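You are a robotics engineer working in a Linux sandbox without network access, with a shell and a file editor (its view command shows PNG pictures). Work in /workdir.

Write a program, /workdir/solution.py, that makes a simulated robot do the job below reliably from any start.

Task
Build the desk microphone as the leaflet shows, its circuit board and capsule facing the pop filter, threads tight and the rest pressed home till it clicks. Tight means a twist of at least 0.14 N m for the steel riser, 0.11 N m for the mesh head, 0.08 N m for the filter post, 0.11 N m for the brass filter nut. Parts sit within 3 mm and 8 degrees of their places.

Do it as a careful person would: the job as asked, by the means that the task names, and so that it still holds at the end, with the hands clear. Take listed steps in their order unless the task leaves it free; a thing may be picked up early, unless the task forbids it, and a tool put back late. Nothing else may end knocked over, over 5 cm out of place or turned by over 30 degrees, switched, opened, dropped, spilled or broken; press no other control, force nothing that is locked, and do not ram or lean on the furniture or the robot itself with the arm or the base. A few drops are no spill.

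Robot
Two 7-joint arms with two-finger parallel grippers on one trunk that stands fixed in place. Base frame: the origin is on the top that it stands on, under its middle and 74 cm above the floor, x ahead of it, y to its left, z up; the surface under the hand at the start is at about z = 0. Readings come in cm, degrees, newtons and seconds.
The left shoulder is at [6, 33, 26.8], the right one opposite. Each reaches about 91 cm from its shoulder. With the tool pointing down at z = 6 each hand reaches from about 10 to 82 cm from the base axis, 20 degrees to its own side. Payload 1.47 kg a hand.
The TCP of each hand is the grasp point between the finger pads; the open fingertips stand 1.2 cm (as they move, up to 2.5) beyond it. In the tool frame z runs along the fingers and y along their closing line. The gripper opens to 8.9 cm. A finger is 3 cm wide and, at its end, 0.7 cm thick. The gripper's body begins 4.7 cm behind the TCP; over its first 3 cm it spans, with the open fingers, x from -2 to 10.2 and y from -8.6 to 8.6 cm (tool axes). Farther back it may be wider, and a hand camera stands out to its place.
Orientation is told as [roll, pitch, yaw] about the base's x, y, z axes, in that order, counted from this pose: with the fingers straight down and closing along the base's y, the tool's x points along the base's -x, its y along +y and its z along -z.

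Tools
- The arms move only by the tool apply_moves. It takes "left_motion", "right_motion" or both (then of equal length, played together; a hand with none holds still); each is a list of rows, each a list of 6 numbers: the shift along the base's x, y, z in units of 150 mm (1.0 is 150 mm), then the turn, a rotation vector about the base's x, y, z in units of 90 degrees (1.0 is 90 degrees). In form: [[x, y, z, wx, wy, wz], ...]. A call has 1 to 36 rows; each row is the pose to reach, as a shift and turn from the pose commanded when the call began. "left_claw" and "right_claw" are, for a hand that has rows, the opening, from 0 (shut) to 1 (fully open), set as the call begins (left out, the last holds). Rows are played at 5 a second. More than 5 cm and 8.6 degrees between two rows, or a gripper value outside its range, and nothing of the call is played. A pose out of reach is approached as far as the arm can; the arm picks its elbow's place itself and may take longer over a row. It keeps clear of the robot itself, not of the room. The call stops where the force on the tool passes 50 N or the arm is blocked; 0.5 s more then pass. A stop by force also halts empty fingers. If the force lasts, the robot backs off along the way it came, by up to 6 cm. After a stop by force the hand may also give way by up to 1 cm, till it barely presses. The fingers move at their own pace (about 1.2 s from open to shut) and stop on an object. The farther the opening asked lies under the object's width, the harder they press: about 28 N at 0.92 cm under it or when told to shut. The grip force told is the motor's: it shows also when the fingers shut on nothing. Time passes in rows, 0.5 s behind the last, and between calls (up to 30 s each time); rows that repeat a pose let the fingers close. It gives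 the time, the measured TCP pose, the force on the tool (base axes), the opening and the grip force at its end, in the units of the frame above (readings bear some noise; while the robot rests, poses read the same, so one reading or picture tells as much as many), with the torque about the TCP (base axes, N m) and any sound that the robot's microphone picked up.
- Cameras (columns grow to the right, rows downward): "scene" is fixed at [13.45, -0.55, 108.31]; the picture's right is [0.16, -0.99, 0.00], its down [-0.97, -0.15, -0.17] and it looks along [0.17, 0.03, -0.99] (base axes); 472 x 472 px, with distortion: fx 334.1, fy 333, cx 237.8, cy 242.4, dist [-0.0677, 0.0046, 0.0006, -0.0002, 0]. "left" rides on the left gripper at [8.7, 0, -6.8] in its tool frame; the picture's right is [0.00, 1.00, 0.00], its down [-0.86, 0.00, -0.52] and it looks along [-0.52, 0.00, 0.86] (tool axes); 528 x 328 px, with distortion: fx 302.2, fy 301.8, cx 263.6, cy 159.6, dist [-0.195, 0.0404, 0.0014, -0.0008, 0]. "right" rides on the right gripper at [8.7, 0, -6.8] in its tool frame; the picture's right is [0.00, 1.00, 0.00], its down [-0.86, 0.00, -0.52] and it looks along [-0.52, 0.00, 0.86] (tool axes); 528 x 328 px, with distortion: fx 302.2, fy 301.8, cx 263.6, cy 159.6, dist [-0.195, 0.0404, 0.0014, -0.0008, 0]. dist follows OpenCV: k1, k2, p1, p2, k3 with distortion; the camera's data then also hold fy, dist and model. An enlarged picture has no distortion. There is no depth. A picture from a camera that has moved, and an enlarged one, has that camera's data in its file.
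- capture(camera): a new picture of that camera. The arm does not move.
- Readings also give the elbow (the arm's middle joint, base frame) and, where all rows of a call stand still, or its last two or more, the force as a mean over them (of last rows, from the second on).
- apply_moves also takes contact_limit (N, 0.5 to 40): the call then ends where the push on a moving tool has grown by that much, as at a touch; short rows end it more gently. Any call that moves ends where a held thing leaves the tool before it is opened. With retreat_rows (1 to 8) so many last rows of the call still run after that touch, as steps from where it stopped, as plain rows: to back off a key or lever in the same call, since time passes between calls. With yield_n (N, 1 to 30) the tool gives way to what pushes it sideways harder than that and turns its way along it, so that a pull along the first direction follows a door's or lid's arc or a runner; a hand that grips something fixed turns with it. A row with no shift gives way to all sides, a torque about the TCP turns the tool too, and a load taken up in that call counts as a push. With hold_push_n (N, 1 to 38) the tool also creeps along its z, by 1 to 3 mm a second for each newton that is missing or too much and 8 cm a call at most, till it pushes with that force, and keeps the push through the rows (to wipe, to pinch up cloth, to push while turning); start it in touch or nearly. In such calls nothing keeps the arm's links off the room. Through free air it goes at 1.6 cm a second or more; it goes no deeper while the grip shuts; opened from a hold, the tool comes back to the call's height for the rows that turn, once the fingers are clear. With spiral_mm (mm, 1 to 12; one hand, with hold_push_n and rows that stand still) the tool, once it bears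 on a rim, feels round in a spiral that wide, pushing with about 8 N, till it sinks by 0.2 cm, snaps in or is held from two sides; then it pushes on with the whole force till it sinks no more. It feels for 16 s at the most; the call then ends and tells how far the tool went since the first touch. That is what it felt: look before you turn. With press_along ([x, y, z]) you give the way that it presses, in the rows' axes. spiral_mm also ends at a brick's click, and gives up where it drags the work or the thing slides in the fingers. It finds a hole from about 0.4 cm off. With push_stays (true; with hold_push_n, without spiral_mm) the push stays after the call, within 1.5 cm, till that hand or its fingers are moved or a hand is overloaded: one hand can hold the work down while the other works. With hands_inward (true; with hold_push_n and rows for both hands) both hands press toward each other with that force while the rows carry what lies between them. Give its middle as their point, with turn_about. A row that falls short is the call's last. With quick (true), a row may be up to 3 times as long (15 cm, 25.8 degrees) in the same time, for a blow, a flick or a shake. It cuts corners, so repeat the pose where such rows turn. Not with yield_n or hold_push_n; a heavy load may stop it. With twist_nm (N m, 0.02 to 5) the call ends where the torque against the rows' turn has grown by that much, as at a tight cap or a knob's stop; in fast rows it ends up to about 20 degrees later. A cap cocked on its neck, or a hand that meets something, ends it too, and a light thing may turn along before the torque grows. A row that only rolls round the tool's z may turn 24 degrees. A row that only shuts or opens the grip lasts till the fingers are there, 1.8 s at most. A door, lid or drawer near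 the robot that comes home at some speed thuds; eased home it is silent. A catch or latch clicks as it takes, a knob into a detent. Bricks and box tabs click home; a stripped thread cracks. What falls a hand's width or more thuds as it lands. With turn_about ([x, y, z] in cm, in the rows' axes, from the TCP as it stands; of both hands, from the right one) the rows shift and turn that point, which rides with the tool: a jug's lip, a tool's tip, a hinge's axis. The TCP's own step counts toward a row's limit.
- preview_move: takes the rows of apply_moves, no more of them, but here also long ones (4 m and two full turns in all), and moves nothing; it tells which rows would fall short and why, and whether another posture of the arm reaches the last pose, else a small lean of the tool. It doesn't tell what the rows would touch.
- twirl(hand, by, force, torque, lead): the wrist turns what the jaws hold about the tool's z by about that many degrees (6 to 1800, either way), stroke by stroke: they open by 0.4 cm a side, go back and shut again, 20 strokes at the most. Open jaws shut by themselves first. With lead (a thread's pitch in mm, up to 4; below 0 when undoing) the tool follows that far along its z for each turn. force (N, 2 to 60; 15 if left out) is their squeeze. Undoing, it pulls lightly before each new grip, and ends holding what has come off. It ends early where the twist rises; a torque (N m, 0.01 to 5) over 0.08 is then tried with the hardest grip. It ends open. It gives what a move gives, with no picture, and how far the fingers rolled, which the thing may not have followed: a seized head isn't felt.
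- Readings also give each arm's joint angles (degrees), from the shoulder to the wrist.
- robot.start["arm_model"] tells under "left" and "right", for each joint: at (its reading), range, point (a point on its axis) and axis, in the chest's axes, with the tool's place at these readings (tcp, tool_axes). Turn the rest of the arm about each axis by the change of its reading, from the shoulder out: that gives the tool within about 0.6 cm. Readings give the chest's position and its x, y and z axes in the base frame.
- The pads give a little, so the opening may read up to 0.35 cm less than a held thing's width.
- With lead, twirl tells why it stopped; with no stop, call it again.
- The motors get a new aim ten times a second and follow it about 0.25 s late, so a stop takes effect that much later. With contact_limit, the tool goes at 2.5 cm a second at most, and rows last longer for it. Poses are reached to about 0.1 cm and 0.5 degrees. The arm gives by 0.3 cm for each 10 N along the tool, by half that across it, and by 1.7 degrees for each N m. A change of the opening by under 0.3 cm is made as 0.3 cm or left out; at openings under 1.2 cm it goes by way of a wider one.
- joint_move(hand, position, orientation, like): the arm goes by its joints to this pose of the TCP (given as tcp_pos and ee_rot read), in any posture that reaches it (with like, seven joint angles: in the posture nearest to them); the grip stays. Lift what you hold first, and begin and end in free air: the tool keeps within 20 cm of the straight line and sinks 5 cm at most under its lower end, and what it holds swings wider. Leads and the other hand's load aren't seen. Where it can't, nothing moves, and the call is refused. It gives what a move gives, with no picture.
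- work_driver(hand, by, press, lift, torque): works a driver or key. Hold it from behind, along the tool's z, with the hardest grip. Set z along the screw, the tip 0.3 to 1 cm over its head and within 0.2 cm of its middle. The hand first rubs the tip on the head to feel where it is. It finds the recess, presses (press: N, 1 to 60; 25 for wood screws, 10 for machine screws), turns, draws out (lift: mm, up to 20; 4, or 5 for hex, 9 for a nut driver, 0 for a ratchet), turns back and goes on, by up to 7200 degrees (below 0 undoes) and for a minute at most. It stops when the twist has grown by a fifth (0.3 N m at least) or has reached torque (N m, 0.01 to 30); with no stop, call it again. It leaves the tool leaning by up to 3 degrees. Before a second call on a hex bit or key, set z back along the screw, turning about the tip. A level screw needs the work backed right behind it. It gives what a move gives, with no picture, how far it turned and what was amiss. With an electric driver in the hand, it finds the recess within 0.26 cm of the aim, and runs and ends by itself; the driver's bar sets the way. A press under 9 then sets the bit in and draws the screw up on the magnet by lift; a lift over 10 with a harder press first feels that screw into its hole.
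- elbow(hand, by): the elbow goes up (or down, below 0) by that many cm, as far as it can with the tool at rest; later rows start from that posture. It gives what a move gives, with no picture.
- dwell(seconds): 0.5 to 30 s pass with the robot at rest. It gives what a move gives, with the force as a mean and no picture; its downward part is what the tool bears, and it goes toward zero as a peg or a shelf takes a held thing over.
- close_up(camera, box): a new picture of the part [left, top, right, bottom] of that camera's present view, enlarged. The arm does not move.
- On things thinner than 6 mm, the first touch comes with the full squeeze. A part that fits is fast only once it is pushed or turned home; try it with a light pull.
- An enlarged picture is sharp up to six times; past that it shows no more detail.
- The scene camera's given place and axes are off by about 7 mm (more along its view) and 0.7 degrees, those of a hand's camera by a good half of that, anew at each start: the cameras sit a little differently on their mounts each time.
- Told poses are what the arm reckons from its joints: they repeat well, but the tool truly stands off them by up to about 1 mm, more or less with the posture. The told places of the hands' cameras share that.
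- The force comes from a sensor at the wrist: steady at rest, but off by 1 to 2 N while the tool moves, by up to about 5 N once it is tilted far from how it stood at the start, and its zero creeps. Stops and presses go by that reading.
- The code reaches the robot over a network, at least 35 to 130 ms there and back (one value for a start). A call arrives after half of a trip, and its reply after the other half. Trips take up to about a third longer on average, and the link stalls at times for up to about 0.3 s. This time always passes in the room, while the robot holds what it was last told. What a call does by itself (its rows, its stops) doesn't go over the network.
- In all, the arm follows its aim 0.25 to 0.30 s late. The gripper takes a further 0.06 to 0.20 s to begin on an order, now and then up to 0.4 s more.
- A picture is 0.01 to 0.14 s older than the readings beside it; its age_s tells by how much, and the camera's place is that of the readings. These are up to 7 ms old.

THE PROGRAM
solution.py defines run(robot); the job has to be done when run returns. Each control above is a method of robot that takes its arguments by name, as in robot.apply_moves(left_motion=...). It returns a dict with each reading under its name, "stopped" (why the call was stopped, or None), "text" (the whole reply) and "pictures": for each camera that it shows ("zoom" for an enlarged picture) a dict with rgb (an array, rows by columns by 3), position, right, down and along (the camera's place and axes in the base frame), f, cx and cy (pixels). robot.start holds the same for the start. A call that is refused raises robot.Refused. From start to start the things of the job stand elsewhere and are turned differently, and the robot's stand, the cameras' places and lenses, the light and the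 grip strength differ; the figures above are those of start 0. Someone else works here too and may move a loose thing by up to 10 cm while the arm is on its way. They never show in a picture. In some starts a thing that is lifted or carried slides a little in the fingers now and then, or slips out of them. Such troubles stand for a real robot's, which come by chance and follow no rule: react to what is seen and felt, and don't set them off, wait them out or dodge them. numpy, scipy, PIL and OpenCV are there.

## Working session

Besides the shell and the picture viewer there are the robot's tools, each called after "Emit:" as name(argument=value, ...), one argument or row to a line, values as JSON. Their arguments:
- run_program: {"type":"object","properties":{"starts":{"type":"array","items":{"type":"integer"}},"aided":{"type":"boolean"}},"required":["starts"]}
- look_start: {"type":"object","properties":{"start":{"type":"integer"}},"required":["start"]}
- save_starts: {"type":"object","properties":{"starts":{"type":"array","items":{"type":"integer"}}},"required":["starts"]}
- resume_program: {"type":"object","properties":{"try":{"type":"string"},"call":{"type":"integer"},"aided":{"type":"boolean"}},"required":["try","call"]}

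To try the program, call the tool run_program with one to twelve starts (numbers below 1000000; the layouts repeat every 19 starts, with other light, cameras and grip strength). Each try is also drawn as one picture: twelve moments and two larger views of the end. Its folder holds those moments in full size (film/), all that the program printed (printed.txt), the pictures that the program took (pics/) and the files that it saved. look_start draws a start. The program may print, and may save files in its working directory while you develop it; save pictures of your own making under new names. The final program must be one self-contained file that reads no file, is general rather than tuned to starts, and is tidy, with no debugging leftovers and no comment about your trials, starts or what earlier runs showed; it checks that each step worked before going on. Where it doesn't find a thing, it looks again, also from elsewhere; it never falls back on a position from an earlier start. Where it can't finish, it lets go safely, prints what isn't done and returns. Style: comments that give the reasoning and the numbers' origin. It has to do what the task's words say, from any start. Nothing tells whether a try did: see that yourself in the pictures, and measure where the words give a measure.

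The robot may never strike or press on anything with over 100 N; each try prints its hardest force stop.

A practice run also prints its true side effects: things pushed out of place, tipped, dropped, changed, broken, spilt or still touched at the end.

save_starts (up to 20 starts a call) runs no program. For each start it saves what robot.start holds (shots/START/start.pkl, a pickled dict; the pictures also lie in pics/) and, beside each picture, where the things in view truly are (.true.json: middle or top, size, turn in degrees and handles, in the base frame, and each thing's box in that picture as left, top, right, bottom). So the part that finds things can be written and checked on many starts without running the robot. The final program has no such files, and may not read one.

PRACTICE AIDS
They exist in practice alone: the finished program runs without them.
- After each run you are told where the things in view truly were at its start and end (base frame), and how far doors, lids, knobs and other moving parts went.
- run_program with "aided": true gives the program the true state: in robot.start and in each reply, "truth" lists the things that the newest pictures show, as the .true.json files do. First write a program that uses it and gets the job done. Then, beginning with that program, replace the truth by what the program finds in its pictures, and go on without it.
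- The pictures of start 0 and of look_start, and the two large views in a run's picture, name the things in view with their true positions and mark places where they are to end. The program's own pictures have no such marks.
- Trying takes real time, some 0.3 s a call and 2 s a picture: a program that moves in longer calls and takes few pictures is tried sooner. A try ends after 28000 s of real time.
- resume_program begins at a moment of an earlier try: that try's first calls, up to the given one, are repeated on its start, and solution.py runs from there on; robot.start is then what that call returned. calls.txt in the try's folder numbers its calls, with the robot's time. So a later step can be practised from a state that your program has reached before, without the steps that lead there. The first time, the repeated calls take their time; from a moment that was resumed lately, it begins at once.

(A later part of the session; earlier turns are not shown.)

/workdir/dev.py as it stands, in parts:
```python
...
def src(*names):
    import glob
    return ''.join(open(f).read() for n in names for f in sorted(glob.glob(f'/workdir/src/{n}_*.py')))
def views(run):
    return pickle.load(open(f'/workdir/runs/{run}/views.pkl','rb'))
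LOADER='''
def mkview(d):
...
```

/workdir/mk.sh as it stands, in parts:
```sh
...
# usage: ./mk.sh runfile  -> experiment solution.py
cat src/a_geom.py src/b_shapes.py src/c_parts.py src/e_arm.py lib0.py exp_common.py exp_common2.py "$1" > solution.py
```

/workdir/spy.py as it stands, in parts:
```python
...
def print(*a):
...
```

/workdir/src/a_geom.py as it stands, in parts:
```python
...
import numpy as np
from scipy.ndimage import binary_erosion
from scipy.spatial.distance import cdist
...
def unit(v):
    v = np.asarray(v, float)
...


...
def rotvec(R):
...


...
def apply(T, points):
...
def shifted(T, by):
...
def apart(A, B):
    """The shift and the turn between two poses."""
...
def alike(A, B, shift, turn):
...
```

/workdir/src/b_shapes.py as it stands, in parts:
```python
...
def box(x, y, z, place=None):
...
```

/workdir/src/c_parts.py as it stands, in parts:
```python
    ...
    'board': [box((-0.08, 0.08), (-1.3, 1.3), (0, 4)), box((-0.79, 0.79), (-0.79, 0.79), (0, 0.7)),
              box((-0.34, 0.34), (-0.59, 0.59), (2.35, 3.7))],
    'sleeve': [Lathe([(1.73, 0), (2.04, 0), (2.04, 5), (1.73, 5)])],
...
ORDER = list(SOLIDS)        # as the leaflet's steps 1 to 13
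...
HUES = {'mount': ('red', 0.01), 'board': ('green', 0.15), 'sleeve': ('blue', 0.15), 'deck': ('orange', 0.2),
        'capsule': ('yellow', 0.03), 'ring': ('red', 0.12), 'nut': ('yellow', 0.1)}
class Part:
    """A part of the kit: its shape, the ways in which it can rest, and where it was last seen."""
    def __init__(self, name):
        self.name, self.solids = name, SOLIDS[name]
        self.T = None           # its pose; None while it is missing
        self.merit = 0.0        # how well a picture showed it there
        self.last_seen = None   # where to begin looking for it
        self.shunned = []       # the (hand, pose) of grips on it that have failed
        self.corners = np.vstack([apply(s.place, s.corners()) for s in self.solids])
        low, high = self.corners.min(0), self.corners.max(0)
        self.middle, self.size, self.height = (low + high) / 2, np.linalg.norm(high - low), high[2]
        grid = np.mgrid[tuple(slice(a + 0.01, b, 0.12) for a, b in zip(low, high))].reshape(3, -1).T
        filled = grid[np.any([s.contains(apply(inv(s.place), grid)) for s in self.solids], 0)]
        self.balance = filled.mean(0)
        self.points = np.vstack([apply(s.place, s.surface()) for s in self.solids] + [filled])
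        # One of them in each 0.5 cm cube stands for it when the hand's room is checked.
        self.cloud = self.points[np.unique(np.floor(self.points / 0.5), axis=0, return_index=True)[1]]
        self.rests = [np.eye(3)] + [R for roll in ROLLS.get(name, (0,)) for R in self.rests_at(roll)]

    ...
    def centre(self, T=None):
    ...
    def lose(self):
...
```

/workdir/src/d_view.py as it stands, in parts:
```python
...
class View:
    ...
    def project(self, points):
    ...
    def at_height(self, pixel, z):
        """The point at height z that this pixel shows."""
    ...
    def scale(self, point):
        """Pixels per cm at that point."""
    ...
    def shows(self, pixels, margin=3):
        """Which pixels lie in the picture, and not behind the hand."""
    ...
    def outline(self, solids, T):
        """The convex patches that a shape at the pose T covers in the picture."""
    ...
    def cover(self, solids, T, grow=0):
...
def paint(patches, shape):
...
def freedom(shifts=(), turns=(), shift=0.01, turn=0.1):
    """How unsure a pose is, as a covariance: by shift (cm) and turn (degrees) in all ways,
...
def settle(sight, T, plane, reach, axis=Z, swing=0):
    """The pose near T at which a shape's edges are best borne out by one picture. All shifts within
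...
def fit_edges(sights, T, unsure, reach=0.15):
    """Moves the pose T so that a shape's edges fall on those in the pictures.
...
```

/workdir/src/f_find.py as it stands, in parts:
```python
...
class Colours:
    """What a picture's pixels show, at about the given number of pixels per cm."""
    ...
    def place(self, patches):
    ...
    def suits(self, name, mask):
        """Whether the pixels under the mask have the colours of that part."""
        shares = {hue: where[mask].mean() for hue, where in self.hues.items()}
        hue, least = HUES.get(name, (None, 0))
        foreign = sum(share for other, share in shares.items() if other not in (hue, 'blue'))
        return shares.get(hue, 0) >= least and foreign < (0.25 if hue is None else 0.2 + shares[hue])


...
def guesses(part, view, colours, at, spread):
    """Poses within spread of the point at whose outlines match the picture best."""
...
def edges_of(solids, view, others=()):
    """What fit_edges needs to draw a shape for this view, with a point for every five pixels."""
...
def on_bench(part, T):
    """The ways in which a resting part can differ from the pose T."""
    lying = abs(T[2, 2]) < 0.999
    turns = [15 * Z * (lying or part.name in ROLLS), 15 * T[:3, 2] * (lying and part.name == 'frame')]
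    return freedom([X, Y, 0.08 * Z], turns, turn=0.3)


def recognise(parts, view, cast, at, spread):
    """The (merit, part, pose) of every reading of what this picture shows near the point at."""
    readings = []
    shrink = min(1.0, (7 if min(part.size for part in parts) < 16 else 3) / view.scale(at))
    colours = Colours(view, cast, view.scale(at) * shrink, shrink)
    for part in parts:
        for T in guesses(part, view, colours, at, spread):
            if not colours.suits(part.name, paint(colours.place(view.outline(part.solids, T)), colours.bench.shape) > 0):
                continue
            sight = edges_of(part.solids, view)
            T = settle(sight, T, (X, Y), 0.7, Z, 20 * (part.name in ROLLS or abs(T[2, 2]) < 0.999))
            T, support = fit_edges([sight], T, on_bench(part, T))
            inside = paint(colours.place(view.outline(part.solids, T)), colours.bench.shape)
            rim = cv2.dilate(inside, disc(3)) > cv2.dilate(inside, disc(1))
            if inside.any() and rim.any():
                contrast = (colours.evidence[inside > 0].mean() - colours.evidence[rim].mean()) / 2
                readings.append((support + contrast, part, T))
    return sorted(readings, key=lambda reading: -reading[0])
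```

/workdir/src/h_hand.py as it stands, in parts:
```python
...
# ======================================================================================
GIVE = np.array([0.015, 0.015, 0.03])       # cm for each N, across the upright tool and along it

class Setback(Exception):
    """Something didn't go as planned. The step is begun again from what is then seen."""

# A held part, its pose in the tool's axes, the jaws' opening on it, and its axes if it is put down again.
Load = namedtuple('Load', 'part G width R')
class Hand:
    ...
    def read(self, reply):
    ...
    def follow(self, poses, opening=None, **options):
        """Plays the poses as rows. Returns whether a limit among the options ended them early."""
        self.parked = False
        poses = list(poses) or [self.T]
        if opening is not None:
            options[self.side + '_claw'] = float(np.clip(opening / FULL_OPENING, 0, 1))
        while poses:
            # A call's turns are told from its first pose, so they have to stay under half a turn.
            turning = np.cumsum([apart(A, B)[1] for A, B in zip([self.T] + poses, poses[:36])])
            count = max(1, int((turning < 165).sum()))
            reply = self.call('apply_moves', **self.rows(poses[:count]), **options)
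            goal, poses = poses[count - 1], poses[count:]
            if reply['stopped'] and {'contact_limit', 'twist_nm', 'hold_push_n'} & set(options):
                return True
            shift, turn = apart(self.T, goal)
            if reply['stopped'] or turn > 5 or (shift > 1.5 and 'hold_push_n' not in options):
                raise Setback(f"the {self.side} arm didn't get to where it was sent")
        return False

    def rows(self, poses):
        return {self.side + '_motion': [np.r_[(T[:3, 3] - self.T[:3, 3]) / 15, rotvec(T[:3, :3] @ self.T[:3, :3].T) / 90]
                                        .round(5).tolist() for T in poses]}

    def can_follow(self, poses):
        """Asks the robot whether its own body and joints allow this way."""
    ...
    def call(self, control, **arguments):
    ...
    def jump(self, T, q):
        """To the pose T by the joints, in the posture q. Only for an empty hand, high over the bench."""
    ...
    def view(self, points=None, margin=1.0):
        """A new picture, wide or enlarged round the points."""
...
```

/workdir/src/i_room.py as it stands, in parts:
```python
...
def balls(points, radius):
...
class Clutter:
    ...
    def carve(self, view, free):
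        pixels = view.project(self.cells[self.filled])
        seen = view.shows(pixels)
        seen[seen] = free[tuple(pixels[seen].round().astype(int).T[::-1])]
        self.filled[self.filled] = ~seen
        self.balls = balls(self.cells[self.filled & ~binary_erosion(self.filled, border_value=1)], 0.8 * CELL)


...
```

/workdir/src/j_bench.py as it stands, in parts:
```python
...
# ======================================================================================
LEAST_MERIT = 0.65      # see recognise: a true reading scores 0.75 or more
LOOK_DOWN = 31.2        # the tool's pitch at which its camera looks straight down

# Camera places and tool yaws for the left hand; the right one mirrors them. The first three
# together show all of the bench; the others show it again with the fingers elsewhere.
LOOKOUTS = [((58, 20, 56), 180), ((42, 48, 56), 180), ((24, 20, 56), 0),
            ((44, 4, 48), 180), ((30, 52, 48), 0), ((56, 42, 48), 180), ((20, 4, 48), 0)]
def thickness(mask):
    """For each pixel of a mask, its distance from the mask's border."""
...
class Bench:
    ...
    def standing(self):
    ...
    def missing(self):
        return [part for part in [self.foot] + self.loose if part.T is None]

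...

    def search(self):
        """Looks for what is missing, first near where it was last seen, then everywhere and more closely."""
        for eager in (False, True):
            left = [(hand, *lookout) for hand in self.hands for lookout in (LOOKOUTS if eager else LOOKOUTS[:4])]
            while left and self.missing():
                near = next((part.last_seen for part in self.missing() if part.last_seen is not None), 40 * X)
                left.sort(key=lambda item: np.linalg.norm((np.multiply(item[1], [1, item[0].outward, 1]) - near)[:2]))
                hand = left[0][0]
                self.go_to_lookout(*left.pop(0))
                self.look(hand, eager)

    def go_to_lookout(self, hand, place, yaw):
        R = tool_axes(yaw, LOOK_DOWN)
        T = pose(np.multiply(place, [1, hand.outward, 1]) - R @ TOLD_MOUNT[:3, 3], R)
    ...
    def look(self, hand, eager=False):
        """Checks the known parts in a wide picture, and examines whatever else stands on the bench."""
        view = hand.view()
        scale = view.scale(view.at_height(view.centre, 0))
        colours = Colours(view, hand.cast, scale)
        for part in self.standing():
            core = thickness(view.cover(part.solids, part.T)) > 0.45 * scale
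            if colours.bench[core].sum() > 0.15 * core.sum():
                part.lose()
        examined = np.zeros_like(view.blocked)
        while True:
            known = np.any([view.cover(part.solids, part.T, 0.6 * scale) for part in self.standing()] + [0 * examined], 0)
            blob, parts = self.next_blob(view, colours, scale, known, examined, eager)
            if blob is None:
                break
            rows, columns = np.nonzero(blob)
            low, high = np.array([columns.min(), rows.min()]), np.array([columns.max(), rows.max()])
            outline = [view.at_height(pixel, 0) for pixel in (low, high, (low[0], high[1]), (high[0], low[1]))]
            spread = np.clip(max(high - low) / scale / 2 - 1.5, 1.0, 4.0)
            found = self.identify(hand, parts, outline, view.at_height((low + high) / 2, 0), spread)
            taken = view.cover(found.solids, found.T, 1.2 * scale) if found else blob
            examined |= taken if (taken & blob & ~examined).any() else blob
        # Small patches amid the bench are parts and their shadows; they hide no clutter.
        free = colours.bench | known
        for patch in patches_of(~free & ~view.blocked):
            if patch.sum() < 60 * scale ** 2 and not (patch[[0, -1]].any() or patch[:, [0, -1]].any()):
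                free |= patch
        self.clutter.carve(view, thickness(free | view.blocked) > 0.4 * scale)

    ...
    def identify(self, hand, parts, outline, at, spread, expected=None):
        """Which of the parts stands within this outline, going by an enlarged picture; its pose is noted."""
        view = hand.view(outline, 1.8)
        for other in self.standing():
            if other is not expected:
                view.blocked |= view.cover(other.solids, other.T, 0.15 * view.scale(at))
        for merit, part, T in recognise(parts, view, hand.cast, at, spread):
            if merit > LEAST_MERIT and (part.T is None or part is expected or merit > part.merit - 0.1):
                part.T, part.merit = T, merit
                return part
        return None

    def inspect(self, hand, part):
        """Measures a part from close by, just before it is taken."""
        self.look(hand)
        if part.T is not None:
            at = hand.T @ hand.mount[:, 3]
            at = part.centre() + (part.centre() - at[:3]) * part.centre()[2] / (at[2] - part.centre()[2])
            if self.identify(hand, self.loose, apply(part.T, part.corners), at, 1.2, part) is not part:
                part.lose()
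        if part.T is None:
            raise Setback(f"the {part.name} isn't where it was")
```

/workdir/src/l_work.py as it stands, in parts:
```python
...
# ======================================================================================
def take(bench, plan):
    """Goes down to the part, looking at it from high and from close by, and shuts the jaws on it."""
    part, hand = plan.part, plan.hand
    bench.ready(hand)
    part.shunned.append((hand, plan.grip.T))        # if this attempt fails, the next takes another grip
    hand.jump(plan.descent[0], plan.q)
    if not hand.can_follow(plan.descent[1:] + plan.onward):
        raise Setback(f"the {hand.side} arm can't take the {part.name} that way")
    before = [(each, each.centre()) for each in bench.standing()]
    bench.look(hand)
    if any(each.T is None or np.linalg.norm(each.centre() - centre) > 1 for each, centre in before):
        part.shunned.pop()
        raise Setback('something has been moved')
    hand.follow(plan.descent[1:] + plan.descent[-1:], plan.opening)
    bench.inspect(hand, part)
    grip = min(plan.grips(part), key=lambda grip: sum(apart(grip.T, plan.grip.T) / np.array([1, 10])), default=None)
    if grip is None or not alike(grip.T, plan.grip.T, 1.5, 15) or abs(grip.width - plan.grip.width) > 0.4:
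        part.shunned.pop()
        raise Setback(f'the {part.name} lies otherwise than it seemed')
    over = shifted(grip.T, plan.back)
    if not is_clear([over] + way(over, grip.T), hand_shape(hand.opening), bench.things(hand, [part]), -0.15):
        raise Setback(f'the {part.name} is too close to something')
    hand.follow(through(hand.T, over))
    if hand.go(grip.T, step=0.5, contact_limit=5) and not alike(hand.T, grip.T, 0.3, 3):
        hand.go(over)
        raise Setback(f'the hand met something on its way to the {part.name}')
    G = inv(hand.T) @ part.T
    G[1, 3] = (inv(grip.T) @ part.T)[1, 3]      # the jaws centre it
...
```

```bash
cd /workdir && for r in 019 020 021; do ls -d runs/${r}_* ; for f in runs/${r}_*/log.txt; do tail -32 $f | cut -c1-190; done; done 2>&1 | head -100
```

```text
runs/019_start0
now t=530.9 p=[28.16, -35.53, 12.39] r=[-3.1, 76.8, -18.4] F=[-0.5, -0.9, 0.3] T=[0.03, -0.08, -0.12] w=0.0 g=22.8 ([45.6, -20.2, 0.7], -139.0, 99, [-0.5, 2.0])
   q [109.7, -58.9, -115.2, 115.6, -16.4, 115.5, -136.9] elbow [19.31, -56.11, 40.0] pts [[19.3, -56.1, 40.0], [48.8, -46.5, 23.5], [48.8, -46.5, 23.5], [42.2, -39.4, 15.8]]
down t=532.9 p=[28.2, -35.55, 5.89] r=[-3.0, 76.8, -18.4] F=[-0.3, -0.5, 0.3] T=[0.01, -0.07, -0.06] w=0.0 g=23.0 ([45.6, -20.2, 0.7], -139.0, 99, [-0.5, 2.0])
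   q [114.1, -65.2, -122.3, 113.3, -22.4, 110.5, -138.5] elbow [21.41, -56.48, 36.61] pts [[21.4, -56.5, 36.6], [48.8, -46.4, 17.1], [48.8, -46.4, 17.1], [42.3, -39.4, 9.3]]
touch t=537.3 p=[28.19, -35.55, 3.46] r=[-2.9, 76.6, -18.3] F=[-0.2, -0.5, 0.7] T=[0.02, -0.11, -0.04] w=0.0 g=22.7 stopped in row 19 (right hand): the force on the tool changed by as mu ([4
   q [115.2, -68.2, -124.1, 112.0, -24.9, 109.0, -138.6] elbow [22.0, -56.68, 35.0] pts [[22.0, -56.8, 35.0], [48.8, -46.3, 14.8], [48.8, -46.3, 14.8], [42.3, -39.4, 7.0]]
elbow t=539.6 p=[28.19, -35.47, 7.47] r=[-2.9, 76.9, -18.2] F=[-0.7, -0.5, 0.3] T=[0.02, -0.08, -0.08] w=0.0 g=23.1 right hand out of reach, approached as far as the arm can: row 1 ([45.6, -
   q [153.2, -38.0, -163.8, 115.7, -1.0, 104.3, -169.6] elbow [26.33, -41.59, 46.81] pts [[26.3, -41.6, 46.8], [49.4, -42.6, 20.4], [49.4, -42.6, 20.4], [42.3, -39.3, 10.9]]
touch t=546.0 p=[28.21, -35.51, 3.52] r=[-3.0, 76.8, -18.3] F=[-0.8, -0.6, 0.4] T=[0.01, -0.1, -0.09] w=0.0 g=23.0 stopped in row 29 (right hand): the force on the tool changed by as mu ([45
   q [130.8, -53.1, -141.0, 113.3, -13.8, 102.8, -154.0] elbow [25.4, -50.39, 41.09] pts [[25.4, -50.4, 41.1], [49.0, -44.5, 15.8], [49.0, -44.5, 15.8], [42.3, -39.3, 6.9]]
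runs/020_start0
0 60 55 z 2.39 F [-0.8  0.5  6.5] tool pt [-1.5  1.   1.9] 
0 60 65 z 2.68 F [-2.1  0.   6.4] tool pt [-0.3  5.4 -4. ] 
0 60 75 z 3.61 F [-1.6  0.5  6.6] tool pt [-1.   5.2 -4.3] 
0 60 85 z 4.53 F [-1.9  0.4  7.6] tool pt [-1.5  5.1 -6.2] 
0 -60 45 z 2.57 F [-1.2 -1.7  6.4] tool pt [-1.5 -1.1  1.9] 
0 -60 55 z 2.39 F [-0.6  0.1  7.1] tool pt [-1.4 -1.1  1.8] 
0 -60 65 z 2.67 F [-1.2  0.7  7.3] tool pt [-0.9 -5.  -3.9] 
0 -60 75 z 3.57 F [-1.6  2.8  9.3] tool pt [-0.6 -5.2 -3.9] 
0 -60 85 z 4.45 F [-1.3  1.2  6.5] tool pt [-1.4 -5.  -5.7] 
0 90 45 z 2.08 F [-1.5  0.2  7.2] tool pt [0.6 1.3 1.6] 
0 90 55 z 2.02 F [-0.8  0.6  6. ] tool pt [-0.4  1.4  1.5] 
0 90 65 z 3.02 F [-2.3  0.9  6.7] tool pt [-0.7  5.4 -4.3] 
0 90 75 z 3.97 F [-1.2 -0.2  7. ] tool pt [ 0.3  5.1 -3.5] 
0 90 85 z 4.81 F [-1.5  0.9  6.9] tool pt [-0.6  5.2 -4.2] 
0 -90 45 z 2.09 F [-1.3  0.6  7.1] tool pt [ 0.2 -1.5  1.5] 
0 -90 55 z 1.99 F [-0.8  0.5  7. ] tool pt [ 0.2 -1.6  1.1] 
0 -90 65 z 3.05 F [-1.6  1.   6.5] tool pt [ 0.1 -5.3 -4.1] 
0 -90 75 z 3.98 F [-1.5  0.6  7. ] tool pt [-0.6 -5.3 -4.3] 
0 -90 85 z 4.82 F [-1.4  0.2  7.4] tool pt [-0.7 -5.2 -4.4] 
0 135 15 z 2.69 F [-1.7  0.4  6.7] tool pt [ 0.7 -0.3  2.7] 
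0 135 25 z 2.78 F [-1.7  0.7  6.6] tool pt [1.6 0.8 2.3] 
0 135 35 z 2.78 F [-1.3  0.2  7.3] tool pt [1.8 0.6 2.2] 
0 135 50 z 2.64 F [0.6 1.  6.1] tool pt [1.1 0.7 2.6] 
0 180 15 z 2.73 F [-2.2  0.8  6.6] tool pt [ 1.5 -0.5  2.4] 
0 180 25 z 2.84 F [-2.1  0.7  6.4] tool pt [ 1.8 -0.8  2.3] 
0 180 35 z 2.86 F [-0.9  0.9  7. ] tool pt [1.1 1.  2.7] 
0 180 50 z 3.15 F [-2.2  1.3  5.2] tool pt [10.   0.5 -6.8] 
5 90 45 z 3.79 F [ 1.3 -0.4  3.5] tool pt [-1.   2.8  2.6] 
5 90 55 z 4.01 F [ 0.2 -0.6  3.1] tool pt [1.8 4.9 0. ] 
5 90 65 z 4.55 F [-2.   0.5  7.2] tool pt [-0.2  7.4 -4.9] 
5 90 75 z 5.75 F [0.5 0.6 6.3] tool pt [-0.5  7.3 -4.9] 
5 90 85 z 6.81 F [0.2 0.9 5.8] tool pt [-0.7  7.5 -6. ] 
runs/021_start0
now t=535.1 p=[28.19, -35.5, 28.41] r=[0.0, 0.4, -18.2] F=[0.1, -0.2, 0.2] T=[0.03, 0.01, 0.03] w=0.0 g=22.8 ([38.4, 5.4, 15.3], -91.0, 0, [13.9, 16.7]) ([45.6, -20.2, 0.7], -139.0, 99, [-0.
grip t=548.0 p=[44.66, -20.98, 5.19] r=[0.1, -32.9, 40.9] F=[0.7, 0.2, 0.4] T=[-0.04, 0.07, 0.05] w=0.0 g=22.8 ([45.6, -20.2, 0.7], -139.0, 99, [-0.5, 2.0])
STOP grip capsule
```

```bash
cd /workdir && for r in 022 023; do ls -d runs/${r}_* ; for f in runs/${r}_*/log.txt; do grep -n -i -E "push|press|tamp|snap|heard" $f | cut -c1-210 | head -34; done; done 2>&1 | head -70
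```

```text
runs/022_start0
12:push4 t=612.5 p=[38.35, 5.58, 19.82] r=[0.1, -0.2, -81.9] F=[-0.9, -1.8, 4.4] T=[-0.04, 0.02, 0.03] w=0.88 g=27.7 ([38.4, 5.5, 17.9], -172.0, 0, [16.0, 19.9])
13:push8 t=614.3 p=[38.36, 5.59, 19.81] r=[0.1, -0.3, -81.9] F=[-1.5, -3.0, 6.8] T=[-0.11, 0.03, 0.03] w=0.88 g=28.1 ([38.4, 5.5, 17.9], -172.0, 0, [16.0, 19.8])
14:push12 t=616.1 p=[38.36, 5.59, 19.81] r=[0.2, -0.2, -81.8] F=[-2.3, -3.6, 12.1] T=[-0.15, 0.07, 0.03] w=0.88 g=27.5 ([38.4, 5.5, 17.9], -172.0, 0, [16.0, 19.8])
15:push16 t=618.0 p=[38.36, 5.6, 19.8] r=[0.2, -0.3, -81.8] F=[-2.9, -5.6, 16.0] T=[-0.18, 0.1, 0.02] w=0.88 g=28.5 ([38.4, 5.5, 17.9], -172.0, 0, [16.0, 19.8])
16:push20 t=619.8 p=[38.37, 5.6, 19.79] r=[0.2, -0.3, -81.8] F=[-3.5, -7.1, 20.1] T=[-0.23, 0.13, 0.02] w=0.88 g=27.1 ([38.4, 5.6, 17.9], -172.0, 0, [16.0, 19.8])
19:push6 t=630.4 p=[38.38, 5.52, 22.28] r=[0.1, 0.1, -82.0] F=[-0.8, -0.5, 5.9] T=[-0.02, -0.01, 0.02] w=0.0 g=22.2 ([38.4, 5.5, 17.9], -172.0, 1, [16.0, 19.9])
20:push10 t=632.2 p=[38.38, 5.67, 22.24] r=[0.1, 0.2, -81.9] F=[-0.9, -0.6, 9.3] T=[-0.04, 0.01, 0.02] w=0.0 g=21.8 ([38.4, 5.6, 17.9], -173.0, 3, [15.9, 19.9])
21:push14 t=634.0 p=[38.37, 5.69, 22.21] r=[0.3, 0.3, -82.0] F=[-0.6, -0.5, 13.8] T=[-0.04, -0.03, 0.02] w=0.0 g=22.4 ([38.4, 5.6, 17.9], -173.0, 4, [15.9, 19.9])
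22:push18 t=635.9 p=[38.36, 5.65, 22.15] r=[0.3, 0.3, -82.0] F=[-2.0, -3.1, 18.1] T=[-0.08, 0.04, 0.01] w=0.0 g=21.9 heard: snap ([38.4, 5.6, 17.8], -174.0, 3, [15.8, 19.8])
28:push4 t=663.3 p=[38.32, 5.49, 17.04] r=[0.0, 0.0, -20.0] F=[-0.8, -0.6, 2.8] T=[-0.09, -0.02, 0.03] w=4.16 g=27.1 ([38.3, 5.5, 14.9], 175.0, 0, [14.6, 15.2])
29:push8 t=665.2 p=[38.35, 5.52, 17.05] r=[-0.1, 0.0, -20.0] F=[-2.3, -1.9, 7.1] T=[-0.19, 0.05, 0.01] w=4.16 g=26.9 ([38.4, 5.5, 14.9], 175.0, 0, [14.6, 15.2])
30:push12 t=667.0 p=[38.36, 5.54, 17.04] r=[0.0, 0.0, -20.1] F=[-1.7, -2.5, 10.4] T=[-0.21, 0.07, 0.03] w=4.16 g=27.3 ([38.4, 5.5, 14.9], 175.0, 0, [14.6, 15.2])
31:push16 t=668.8 p=[38.38, 5.54, 17.03] r=[0.2, 0.0, -20.0] F=[-3.6, -4.4, 14.5] T=[-0.18, 0.07, 0.05] w=4.16 g=27.0 ([38.4, 5.6, 14.9], 175.0, 0, [14.6, 15.2])
32:push20 t=670.6 p=[38.39, 5.54, 16.9] r=[0.0, 0.0, -19.7] F=[-5.7, -6.3, 19.8] T=[-0.24, 0.1, 0.13] w=4.16 g=27.1 ([38.4, 5.6, 14.9], 174.0, 0, [14.6, 15.2])
35:push6 t=680.7 p=[38.4, 5.51, 17.63] r=[-0.2, -0.1, -19.9] F=[-0.9, -1.4, 5.9] T=[-0.07, -0.05, 0.03] w=3.56 g=1.0 ([38.4, 5.5, 14.9], 174.0, 0, [14.6, 15.2])
36:push14 t=683.1 p=[38.44, 5.46, 17.65] r=[0.0, 0.2, -20.1] F=[-5.1, -4.9, 16.4] T=[-0.19, 0.07, 0.02] w=3.28 g=7.9 ([38.4, 5.5, 14.9], 174.0, 0, [14.6, 15.2])
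37:push22 t=685.8 p=[38.55, 5.63, 17.53] r=[-0.6, 0.3, -19.9] F=[-3.9, -3.7, 24.4] T=[-0.62, 0.31, 0.0] w=3.72 g=16.6 ([38.4, 5.5, 15.1], 175.0, 6, [14.5, 15.6])
38:push30 t=687.6 p=[38.55, 5.66, 17.52] r=[-0.8, 0.0, -20.0] F=[-5.0, -5.6, 29.0] T=[-0.75, 0.39, -0.02] w=3.72 g=16.8 ([38.4, 5.5, 15.0], 175.0, 5, [14.5, 15.6])
49:push4 t=745.6 p=[38.37, 5.47, 20.35] r=[-0.2, 0.1, -19.9] F=[-1.7, -1.8, 3.6] T=[-0.09, -0.02, 0.02] w=4.0 g=26.7 ([38.3, 5.5, 18.2], -9.0, 0, [15.5, 21.0])
50:push8 t=747.4 p=[38.37, 5.48, 20.34] r=[-0.3, 0.1, -20.0] F=[-2.8, -3.0, 7.3] T=[-0.18, 0.02, 0.01] w=4.0 g=26.9 ([38.4, 5.5, 18.2], -9.0, 0, [15.5, 21.0])
runs/023_start0
```

```bash
cd /workdir && cat > /tmp/t1.py <<'E'
from dev import *
exec(src(*'abcdefghij')); exec(LOADER)
parts={n:Part(n) for n in ORDER}
import collections
res=collections.defaultdict(list)
for run in ('031_start0','031_start5'):
    for d in views(run):
        if not d['tag'].endswith('look') : continue
        v=mkview(d); scale=v.scale(v.at_height(v.centre,0)); col=Colours(v,d['cast'],scale)
        for n,T in d['poses'].items():
            if T is None or n not in d['truth'] or n=='foot': continue
            P=parts[n]; e=np.linalg.norm(P.centre(T)-d['truth'][n]['centre'])
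            core=(thickness(v.cover(P.solids,T))>0.45*scale)&~v.blocked
            if core.sum()<5: continue
            sh=col.bench[core].mean()
            if sh>0.05 or e>0.7:
                sight=edges_of(P.solids,v); T2=settle(sight,T,(X,Y),0.7); T2,sup=fit_edges([sight],T2,freedom([X,Y]))
                print(run,d['n'],n,'err %.1f share %.2f sup %.2f core %d scale %.0f'%(e,sh,sup,core.sum(),scale),d['tag'])
E
OMP_NUM_THREADS=1 timeout 500 python3 /tmp/t1.py; grep -n -B3 -A12 "deck" runs/031_start0/log.txt | cut -c1-150 | tail -30
```

```text
031_start0 48 riser err 0.4 share 0.06 sup 0.10 core 403 scale 6 take/look
031_start0 68 riser err 0.3 share 0.35 sup 0.18 core 1505 scale 15 take/inspect/look
031_start0 68 frame err 0.4 share 0.56 sup 0.50 core 2753 scale 15 take/inspect/look
031_start0 89 frame err 0.1 share 0.29 sup 0.38 core 2375 scale 16 take/inspect/look
031_start0 108 frame err 0.4 share 0.98 sup 0.35 core 532 scale 16 take/inspect/look
031_start0 124 riser err 0.1 share 0.50 sup 0.27 core 128 scale 5 search/look
031_start0 124 deck err 2.7 share 0.00 sup 0.05 core 241 scale 5 search/look
031_start0 131 deck err 2.3 share 0.02 sup 0.30 core 233 scale 5 search/look
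031_start0 135 deck err 2.3 share 0.00 sup 0.20 core 263 scale 6 search/look
031_start0 139 deck err 2.3 share 0.05 sup 0.11 core 280 scale 6 search/look
031_start0 150 deck err 2.3 share 0.00 sup 0.36 core 165 scale 5 search/look
031_start0 154 deck err 2.3 share 0.01 sup 0.21 core 136 scale 5 search/look
031_start0 158 deck err 2.3 share 0.03 sup 0.44 core 359 scale 6 search/look
031_start0 162 deck err 2.3 share 0.00 sup 0.41 core 339 scale 6 search/look
031_start0 167 deck err 2.3 share 0.00 sup 0.50 core 244 scale 5 search/look
031_start0 172 deck err 2.3 share 0.02 sup 0.21 core 230 scale 5 search/look
031_start0 179 deck err 2.3 share 0.00 sup 0.17 core 264 scale 6 search/look
031_start0 184 deck err 2.3 share 0.05 sup 0.09 core 280 scale 6 search/look
031_start0 197 deck err 2.3 share 0.00 sup 0.35 core 160 scale 5 search/look
031_start0 201 deck err 2.3 share 0.02 sup 0.16 core 132 scale 5 search/look
031_start0 224 deck err 2.3 share 0.02 sup 0.14 core 327 scale 6 take/look
031_start0 228 riser err 0.3 share 0.43 sup 0.59 core 1215 scale 14 take/inspect/look
031_start0 228 deck err 2.3 share 0.00 sup 0.14 core 504 scale 14 take/inspect/look
031_start0 294 deck err 2.3 share 0.00 sup 0.47 core 244 scale 5 search/look
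031_start0 298 deck err 2.3 share 0.05 sup 0.31 core 232 scale 5 search/look
031_start0 302 deck err 2.3 share 0.00 sup 0.14 core 263 scale 6 search/look
031_start0 306 deck err 2.3 share 0.06 sup 0.13 core 269 scale 6 search/look
031_start0 317 deck err 2.3 share 0.00 sup 0.35 core 164 scale 5 search/look
031_start0 321 deck err 2.3 share 0.04 sup 0.16 core 131 scale 5 search/look
031_start0 324 deck err 2.3 share 0.04 sup 0.43 core 363 scale 6 search/look
031_start0 329 deck err 2.3 share 0.00 sup 0.45 core 340 scale 6 search/look
031_start0 333 deck err 2.3 share 0.00 sup 0.44 core 243 scale 5 search/look
031_start0 338 deck err 2.3 share 0.02 sup 0.20 core 233 scale 5 search/look
031_start0 344 deck err 2.3 share 0.00 sup 0.17 core 265 scale 6 search/look
031_start0 349 deck err 2.3 share 0.05 sup 0.08 core 275 scale 6 search/look
031_start0 363 deck err 2.3 share 0.00 sup 0.33 core 165 scale 5 search/look
031_start0 367 deck err 2.3 share 0.10 sup 0.18 core 136 scale 5 search/look
031_start0 373 deck err 2.2 share 1.00 sup 0.00 core 15 scale 6 search/look
031_start0 429 deck err 2.4 share 0.00 sup 0.27 core 229 scale 5 search/look
031_start0 434 deck err 2.4 share 0.00 sup 0.18 core 275 scale 6 search/look
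031_start0 438 deck err 2.4 share 0.03 sup 0.14 core 285 scale 6 search/look
031_start0 449 deck err 2.4 share 0.00 sup 0.45 core 169 scale 5 search/look
031_start0 453 deck err 2.4 share 0.00 sup 0.12 core 121 scale 5 search/look
031_start0 456 deck err 2.4 share 0.02 sup 0.38 core 354 scale 6 search/look
031_start0 461 deck err 2.4 share 0.00 sup 0.40 core 350 scale 6 search/look
031_start0 465 deck err 2.4 share 0.00 sup 0.44 core 250 scale 5 search/look
031_start0 470 deck err 2.4 share 0.00 sup 0.26 core 229 scale 5 search/look
031_start0 477 deck err 2.4 share 0.00 sup 0.16 core 273 scale 6 search/look
031_start0 482 deck err 2.4 share 0.02 sup 0.09 core 286 scale 6 search/look
031_start0 497 deck err 2.4 share 0.00 sup 0.40 core 172 scale 5 search/look
031_start0 501 deck err 2.4 share 0.00 sup 0.13 core 127 scale 5 search/look
031_start5 48 frame err 0.1 share 0.09 sup 0.10 core 215 scale 5 survey/look
031_start5 52 riser err 0.4 share 0.08 sup 0.08 core 399 scale 6 take/look
031_start5 54 riser err 0.4 share 0.17 sup 0.15 core 1589 scale 15 take/inspect/look
031_start5 54 frame err 0.1 share 0.43 sup 0.48 core 282 scale 15 take/inspect/look
031_start5 71 frame err 0.1 share 0.22 sup 0.22 core 583 scale 6 take/look
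031_start5 79 frame err 0.3 share 0.10 sup 0.24 core 594 scale 6 take/look
031_start5 185 mount err 10.0 share 1.00 sup 0.00 core 1227 scale 6 take/look
031_start5 232 frame err 0.3 share 0.35 sup 0.50 core 2379 scale 15 take/inspect/look
031_start5 404 head err 0.1 share 0.28 sup 0.48 core 333 scale 15 take/inspect/look
107:[368 747s]    identify [17.  4.] deck 0.65 [-0.25  0.93 -2.01] tilt 147.9/55
108-[369 747s]    identify [60.  6.] None
109-[370 747s]    identify [64.  3.] None
110-[374 759s]    identify [61.  3.] None
111-[375 759s]    identify [56. 71.] None
112-[379 771s]    identify [ 55. -71.] None
113-[383 779s]    identify [47. 70.] None
114-[387 786s]    identify [68.  5.] None
115-[387 786s] TAKE mount left next_grips at [35.6 41.4  2.4] yaw -150 lean 0 w 5.76/7.56
116-[394 797s]    inspect 1.31 [-0.04 -0.02  0.12] tilt 0.1/0
117-[397 806s]    taken w 5.8 [-0.1  -0.13  0.17] tilt 0.1/0
118-[400 812s]    foot 0.66 [-0.17 -0.07  0.07] tilt 0.2/0 yaw -0.0
119-[401 812s]    held 0.57 [-0.03 -0.02  0.16] tilt 0.1/0 -> [-0.03 -0.02  0.13] tilt 0.1/0
--
121-[408 822s]    inserted in 5 calls; z -0.09 [-0.11 -0.03  0.09] tilt 0.3/0
122-[420 841s]    STOP stopped in row 4 (left hand): the held thing left the tool; the commanded pose is now the measured one build_in/press
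123-[420 841s] ## Setback: the left arm didn't get to where it was sent.
124:[425 850s]    identify [20. -1.] deck 0.82 [ 0.61 -1.13 -1.99] tilt 148.0/55
125-[426 850s]    identify [21. -1.] None
126-[430 861s]    identify [18.  3.] None
127-[431 861s]    identify [22. -1.] None
128-[435 871s]    identify [21. -0.] None
129-[439 880s]    identify [35. -5.] None
130-[446 897s]    identify [ 71. -48.] None
131-[450 904s]    identify [21. -1.] None
132-[454 911s]    identify [17.  4.] None
133-[457 915s]    identify [18.  2.] None
134-[458 915s]    identify [22. -1.] None
135-[462 926s]    identify [21. -0.] None
136-[463 926s]    identify [54. 57.] None
```

```bash
cd /workdir && python3 - <<'E'
import re
def sub(f,a,b,n=1):
    s=open(f'src/{f}').read()
    assert s.count(a)>=1,(f,a)
    open(f'src/{f}','w').write(s.replace(a,b) if n==0 else s.replace(a,b,n))
# parts
sub('c_parts.py',"""              box((-0.34, 0.34), (-0.59, 0.59), (2.35, 3.7))],""","""              box((-0.63, 0.63), (-0.55, 0.55), (0.7, 0.95)), box((-0.34, 0.34), (-0.59, 0.59), (2.35, 3.7))],""")
sub('c_parts.py',"""        self.last_seen = None   # where to begin looking for it""","""        self.last_seen = 40 * X     # where to begin looking for it; None once it has been sought in vain""")
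sub('f_find.py',"""        foreign = sum(share for other, share in shares.items() if other not in (hue, 'blue'))
        return shares.get(hue, 0) >= least and foreign < (0.25 if hue is None else 0.2 + shares[hue])""",
"""        foreign = sum(share for other, share in shares.items() if other not in (hue, 'blue'))     # steel mirrors blue
        return shares.get(hue, 0) >= least and foreign < (0.25 if hue is None else 0.35 + shares[hue])""")
sub('f_find.py',"""    return freedom([X, Y, 0.08 * Z], turns, turn=0.3)""","""    return freedom([X, Y], turns)""")
sub('f_find.py',"""def recognise(parts, view, cast, at, spread):
    \"\"\"The (merit, part, pose) of every reading of what this picture shows near the point at.\"\"\"""",
"""def recognise(parts, view, cast, at, spread, expected=None):
    \"\"\"The (merit, part, pose) of every reading of what this picture shows near the point at.\"\"\"""")
sub('f_find.py',"""        for T in guesses(part, view, colours, at, spread):
            if not colours.suits(part.name, paint(colours.place(view.outline(part.solids, T)), colours.bench.shape) > 0):
                continue
""","""        tries = [T for T in guesses(part, view, colours, at, spread) if colours.suits(part.name, covered(part, T) > 0)]
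        for T in tries + [part.T] * (part is expected):
""")
sub('f_find.py',"""            inside = paint(colours.place(view.outline(part.solids, T)), colours.bench.shape)
            rim""","""            inside = covered(part, T)
            rim""")
sub('f_find.py',"""    readings = []
    shrink""","""    def covered(part, T):
        return paint(colours.place(view.outline(part.solids, T)), colours.bench.shape)

    readings = []
    shrink""")
# hand
sub('h_hand.py',"""            goal, poses = poses[count - 1], poses[count:]
            if reply['stopped'] and""","""            if 'left the tool' in str(reply['stopped']):        # check_hold has found nothing amiss, so go on
                poses = poses[np.argmin([sum(apart(self.T, T)) for T in poses[:count]]):]
                continue
            goal, poses = poses[count - 1], poses[count:]
            if reply['stopped'] and""")
sub('h_hand.py',"""        return {self.side + '_motion': [np.r_[(T[:3, 3] - self.T[:3, 3]) / 15, rotvec(T[:3, :3] @ self.T[:3, :3].T) / 90]
                                        .round(5).tolist() for T in poses]}
""","""        rows, turn = [], np.zeros(3)
        for T in poses:
            short = rotvec(T[:3, :3] @ self.T[:3, :3].T)
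            turn = min(short, short - 360 * unit(short), key=lambda each: np.linalg.norm(each - turn))   # past half a turn
            rows.append(np.r_[(T[:3, 3] - self.T[:3, 3]) / 15, turn / 90].round(5).tolist())
        return {self.side + '_motion': rows}

    def nudge(self, shift=(0, 0, 0), yaw=0.0):
        \"\"\"A small step from the commanded pose, which under load is not where the tool is; then a short rest.\"\"\"
        self.call('apply_moves', **{self.side + '_motion': [[*(np.array(shift) / 15).tolist(), 0, 0, yaw / 90]] * 3})
""")
sub('h_hand.py',"""GIVE = np.array([0.015, 0.015, 0.03])       # cm for each N, across the upright tool and along it""",
"""GIVE = np.array([0.025, 0.025, 0.05])       # cm that the arm gives for each N, across the upright tool and along it""")
# room
sub('i_room.py',"""        self.balls = balls(self.cells""","""        for k in range(1, self.filled.shape[2]):        # nothing floats, or overhangs by more than 45 degrees
            self.filled[..., k] &= binary_dilation(self.filled[..., k - 1], np.ones((3, 3)))
        self.balls = balls(self.cells""")
sub('a_geom.py',"import binary_erosion","import binary_dilation, binary_erosion")
# bench
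sub('j_bench.py',"""# Camera places and tool yaws for the left hand; the right one mirrors them. The first three
# together show all of the bench; the others show it again with the fingers elsewhere.
LOOKOUTS = [((58, 20, 56), 180),""","""# Camera places and tool yaws for the left hand; the right one mirrors them. The first three
# together show all of the bench; the others show it again with the fingers elsewhere.
LOOKOUTS = [((63, 20, 56), 180),""")
sub('j_bench.py',"""    def search(self):
        \"\"\"Looks for what is missing, first near where it was last seen, then everywhere and more closely.\"\"\"
        for eager in (False, True):
            left = [(hand, *lookout) for hand in self.hands for lookout in (LOOKOUTS if eager else LOOKOUTS[:4])]
            while left and self.missing():
                near = next((part.last_seen for part in self.missing() if part.last_seen is not None), 40 * X)
                left.sort(key=lambda item: np.linalg.norm((np.multiply(item[1], [1, item[0].outward, 1]) - near)[:2]))
                hand = left[0][0]
                self.go_to_lookout(*left.pop(0))
                self.look(hand, eager)
""","""    def search(self):
        \"\"\"Looks for what is missing, first near where it was last seen, then everywhere and more closely.\"\"\"
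        for eager in (False, True):
            left = [(hand, *lookout) for hand in self.hands for lookout in (LOOKOUTS if eager else LOOKOUTS[:4])]
            while left and self.missing():
                near = self.missing()[0].last_seen
                left.sort(key=lambda item: np.linalg.norm((np.multiply(item[1], [1, item[0].outward, 1]) - near)[:2]))
                hand = left[0][0]
                self.go_to_lookout(*left.pop(0))
                self.look(hand, eager)
        for part in self.missing():
            part.last_seen = None
""")
sub('j_bench.py',"""        return [part for part in [self.foot] + self.loose if part.T is None]""","""        return [part for part in [self.foot] + self.loose if part.T is None and part.last_seen is not None]""")
sub('j_bench.py',"""            core = thickness(view.cover(part.solids, part.T)) > 0.45 * scale
            if colours.bench[core].sum() > 0.15 * core.sum():
                part.lose()
""","""            core = thickness(view.cover(part.solids, part.T)) > 0.45 * scale
            if core.any() and view.shows(view.project(apply(part.T, part.corners))).mean() > 0.7:
                bare = colours.bench[core].mean()       # polished steel may mirror the bench, so look closer
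                if bare > 0.15 and not self.confirm(hand, part, [part]) and (bare > 0.6 or part.name in HUES):
                    part.lose()
""")
sub('j_bench.py',"""        for merit, part, T in recognise(parts, view, hand.cast, at, spread):
            if merit > LEAST_MERIT and (part.T is None or part is expected or merit > part.merit - 0.1):
                part.T, part.merit = T, merit
                return part
        return None

    def inspect(self, hand, part):
        \"\"\"Measures a part from close by, just before it is taken.\"\"\"
        self.look(hand)
        if part.T is not None:
            at = hand.T @ hand.mount[:, 3]
            at = part.centre() + (part.centre() - at[:3]) * part.centre()[2] / (at[2] - part.centre()[2])
            if self.identify(hand, self.loose, apply(part.T, part.corners), at, 1.2, part) is not part:
                part.lose()
        if part.T is None:
            raise Setback(f"the {part.name} isn't where it was")
""","""        for merit, part, T in recognise(parts, view, hand.cast, at, spread, expected):
            if merit > LEAST_MERIT and (part.T is None or part is expected or merit > min(part.merit - 0.1, SURE_MERIT)):
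                part.T, part.merit = T, merit
                return part
        return None

    def confirm(self, hand, part, rivals):
        \"\"\"Measures a known part anew. Returns whether it is still there, and isn't one of its rivals after all.\"\"\"
        eye, centre = hand.T @ hand.mount[:, 3], part.centre()
        at = centre + (centre - eye[:3]) * centre[2] / (eye[2] - centre[2])     # the bench right behind it
        return self.identify(hand, rivals, apply(part.T, part.corners), at, 1.2, part) is part

    def check(self, hand):
        \"\"\"Looks whether everything still stands as it did when the move under way was planned.\"\"\"
        before = [(part, part.centre()) for part in self.standing()]
        self.look(hand)
        for part, centre in before:
            if part.T is None or np.linalg.norm(part.centre() - centre) > 1.2:
                raise Moved(f'the {part.name} has been moved')
""")
sub('j_bench.py',"""LEAST_MERIT = 0.65      # see recognise: a true reading scores 0.75 or more""","""LEAST_MERIT = 0.65      # see recognise: a true reading scores 0.75 or more,
SURE_MERIT = 1.1        # and a false one less than this""")
sub('h_hand.py',"""# A held part, its pose""","""class Moved(Setback):
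    \"\"\"A part isn't where it was; the plan itself was sound.\"\"\"


# A held part, its pose""")
s=open('src/l_work.py').read()
a=s.index("    part.shunned.append"); b=s.index("    over = shifted(grip.T, plan.back)")
s=s[:a]+"""    hand.jump(plan.descent[0], plan.q)
    if not hand.can_follow(plan.descent[1:] + plan.onward):
        raise Setback(f"the {hand.side} arm can't take the {part.name} that way")
    bench.check(hand)
    hand.follow(plan.descent[1:] + plan.descent[-1:], plan.opening)
    bench.check(hand)
    if not bench.confirm(hand, part, bench.loose):
        part.lose()
        raise Moved(f"the {part.name} isn't where it was")
    grip = min(plan.grips(part), key=lambda grip: sum(apart(grip.T, plan.grip.T) / np.array([1, 10])), default=None)
    if grip is None or not alike(grip.T, plan.grip.T, 1.5, 15) or abs(grip.width - plan.grip.width) > 0.4:
        raise Moved(f'the {part.name} lies otherwise than it seemed')
"""+s[b:]
s=s.replace("""def take(bench, plan):
    \"\"\"Goes down""","""def take(bench, plan):
    try:
        grasp(bench, plan)
    except Setback as setback:
        if not isinstance(setback, Moved):
            plan.part.shunned.append((plan.hand, plan.grip.T))      # the next attempt takes another grip
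        raise


def grasp(bench, plan):
    \"\"\"Goes down""")
open('src/l_work.py','w').write(s)
E
sed -n 1,50p src/l_work.py
```

```text
# ======================================================================================
# Taking, carrying and putting down.
# ======================================================================================
def take(bench, plan):
    try:
        grasp(bench, plan)
    except Setback as setback:
        if not isinstance(setback, Moved):
            plan.part.shunned.append((plan.hand, plan.grip.T))      # the next attempt takes another grip
        raise


def grasp(bench, plan):
    """Goes down to the part, looking at it from high and from close by, and shuts the jaws on it."""
    part, hand = plan.part, plan.hand
    bench.ready(hand)
    hand.jump(plan.descent[0], plan.q)
    if not hand.can_follow(plan.descent[1:] + plan.onward):
        raise Setback(f"the {hand.side} arm can't take the {part.name} that way")
    bench.check(hand)
    hand.follow(plan.descent[1:] + plan.descent[-1:], plan.opening)
    bench.check(hand)
    if not bench.confirm(hand, part, bench.loose):
        part.lose()
        raise Moved(f"the {part.name} isn't where it was")
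    grip = min(plan.grips(part), key=lambda grip: sum(apart(grip.T, plan.grip.T) / np.array([1, 10])), default=None)
    if grip is None or not alike(grip.T, plan.grip.T, 1.5, 15) or abs(grip.width - plan.grip.width) > 0.4:
        raise Moved(f'the {part.name} lies otherwise than it seemed')
    over = shifted(grip.T, plan.back)
    if not is_clear([over] + way(over, grip.T), hand_shape(hand.opening), bench.things(hand, [part]), -0.15):
        raise Setback(f'the {part.name} is too close to something')
    hand.follow(through(hand.T, over))
    if hand.go(grip.T, step=0.5, contact_limit=5) and not alike(hand.T, grip.T, 0.3, 3):
        hand.go(over)
        raise Setback(f'the hand met something on its way to the {part.name}')
    G = inv(hand.T) @ part.T
    G[1, 3] = (inv(grip.T) @ part.T)[1, 3]      # the jaws centre it
    hand.jaws(0)
    if not -0.45 < hand.opening - grip.width < 0.25:    # the pads give a little
        hand.jaws(plan.opening)
        hand.go(over)
        raise Setback(f'the jaws missed the {part.name}')
    hand.load, part.shunned = Load(part, G, hand.opening, grip.R), []


def carry(bench, hand, goals):
    """Brings the held part to the first of the goals that it can, and returns that goal."""
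    for poses, goal in carry_ways(bench, hand, hand.q, hand.T, hand.load, goals(bench, hand, hand.load), 40):
        if hand.can_follow(poses + goal[1:]):
            hand.follow(poses + poses[-1:])
```

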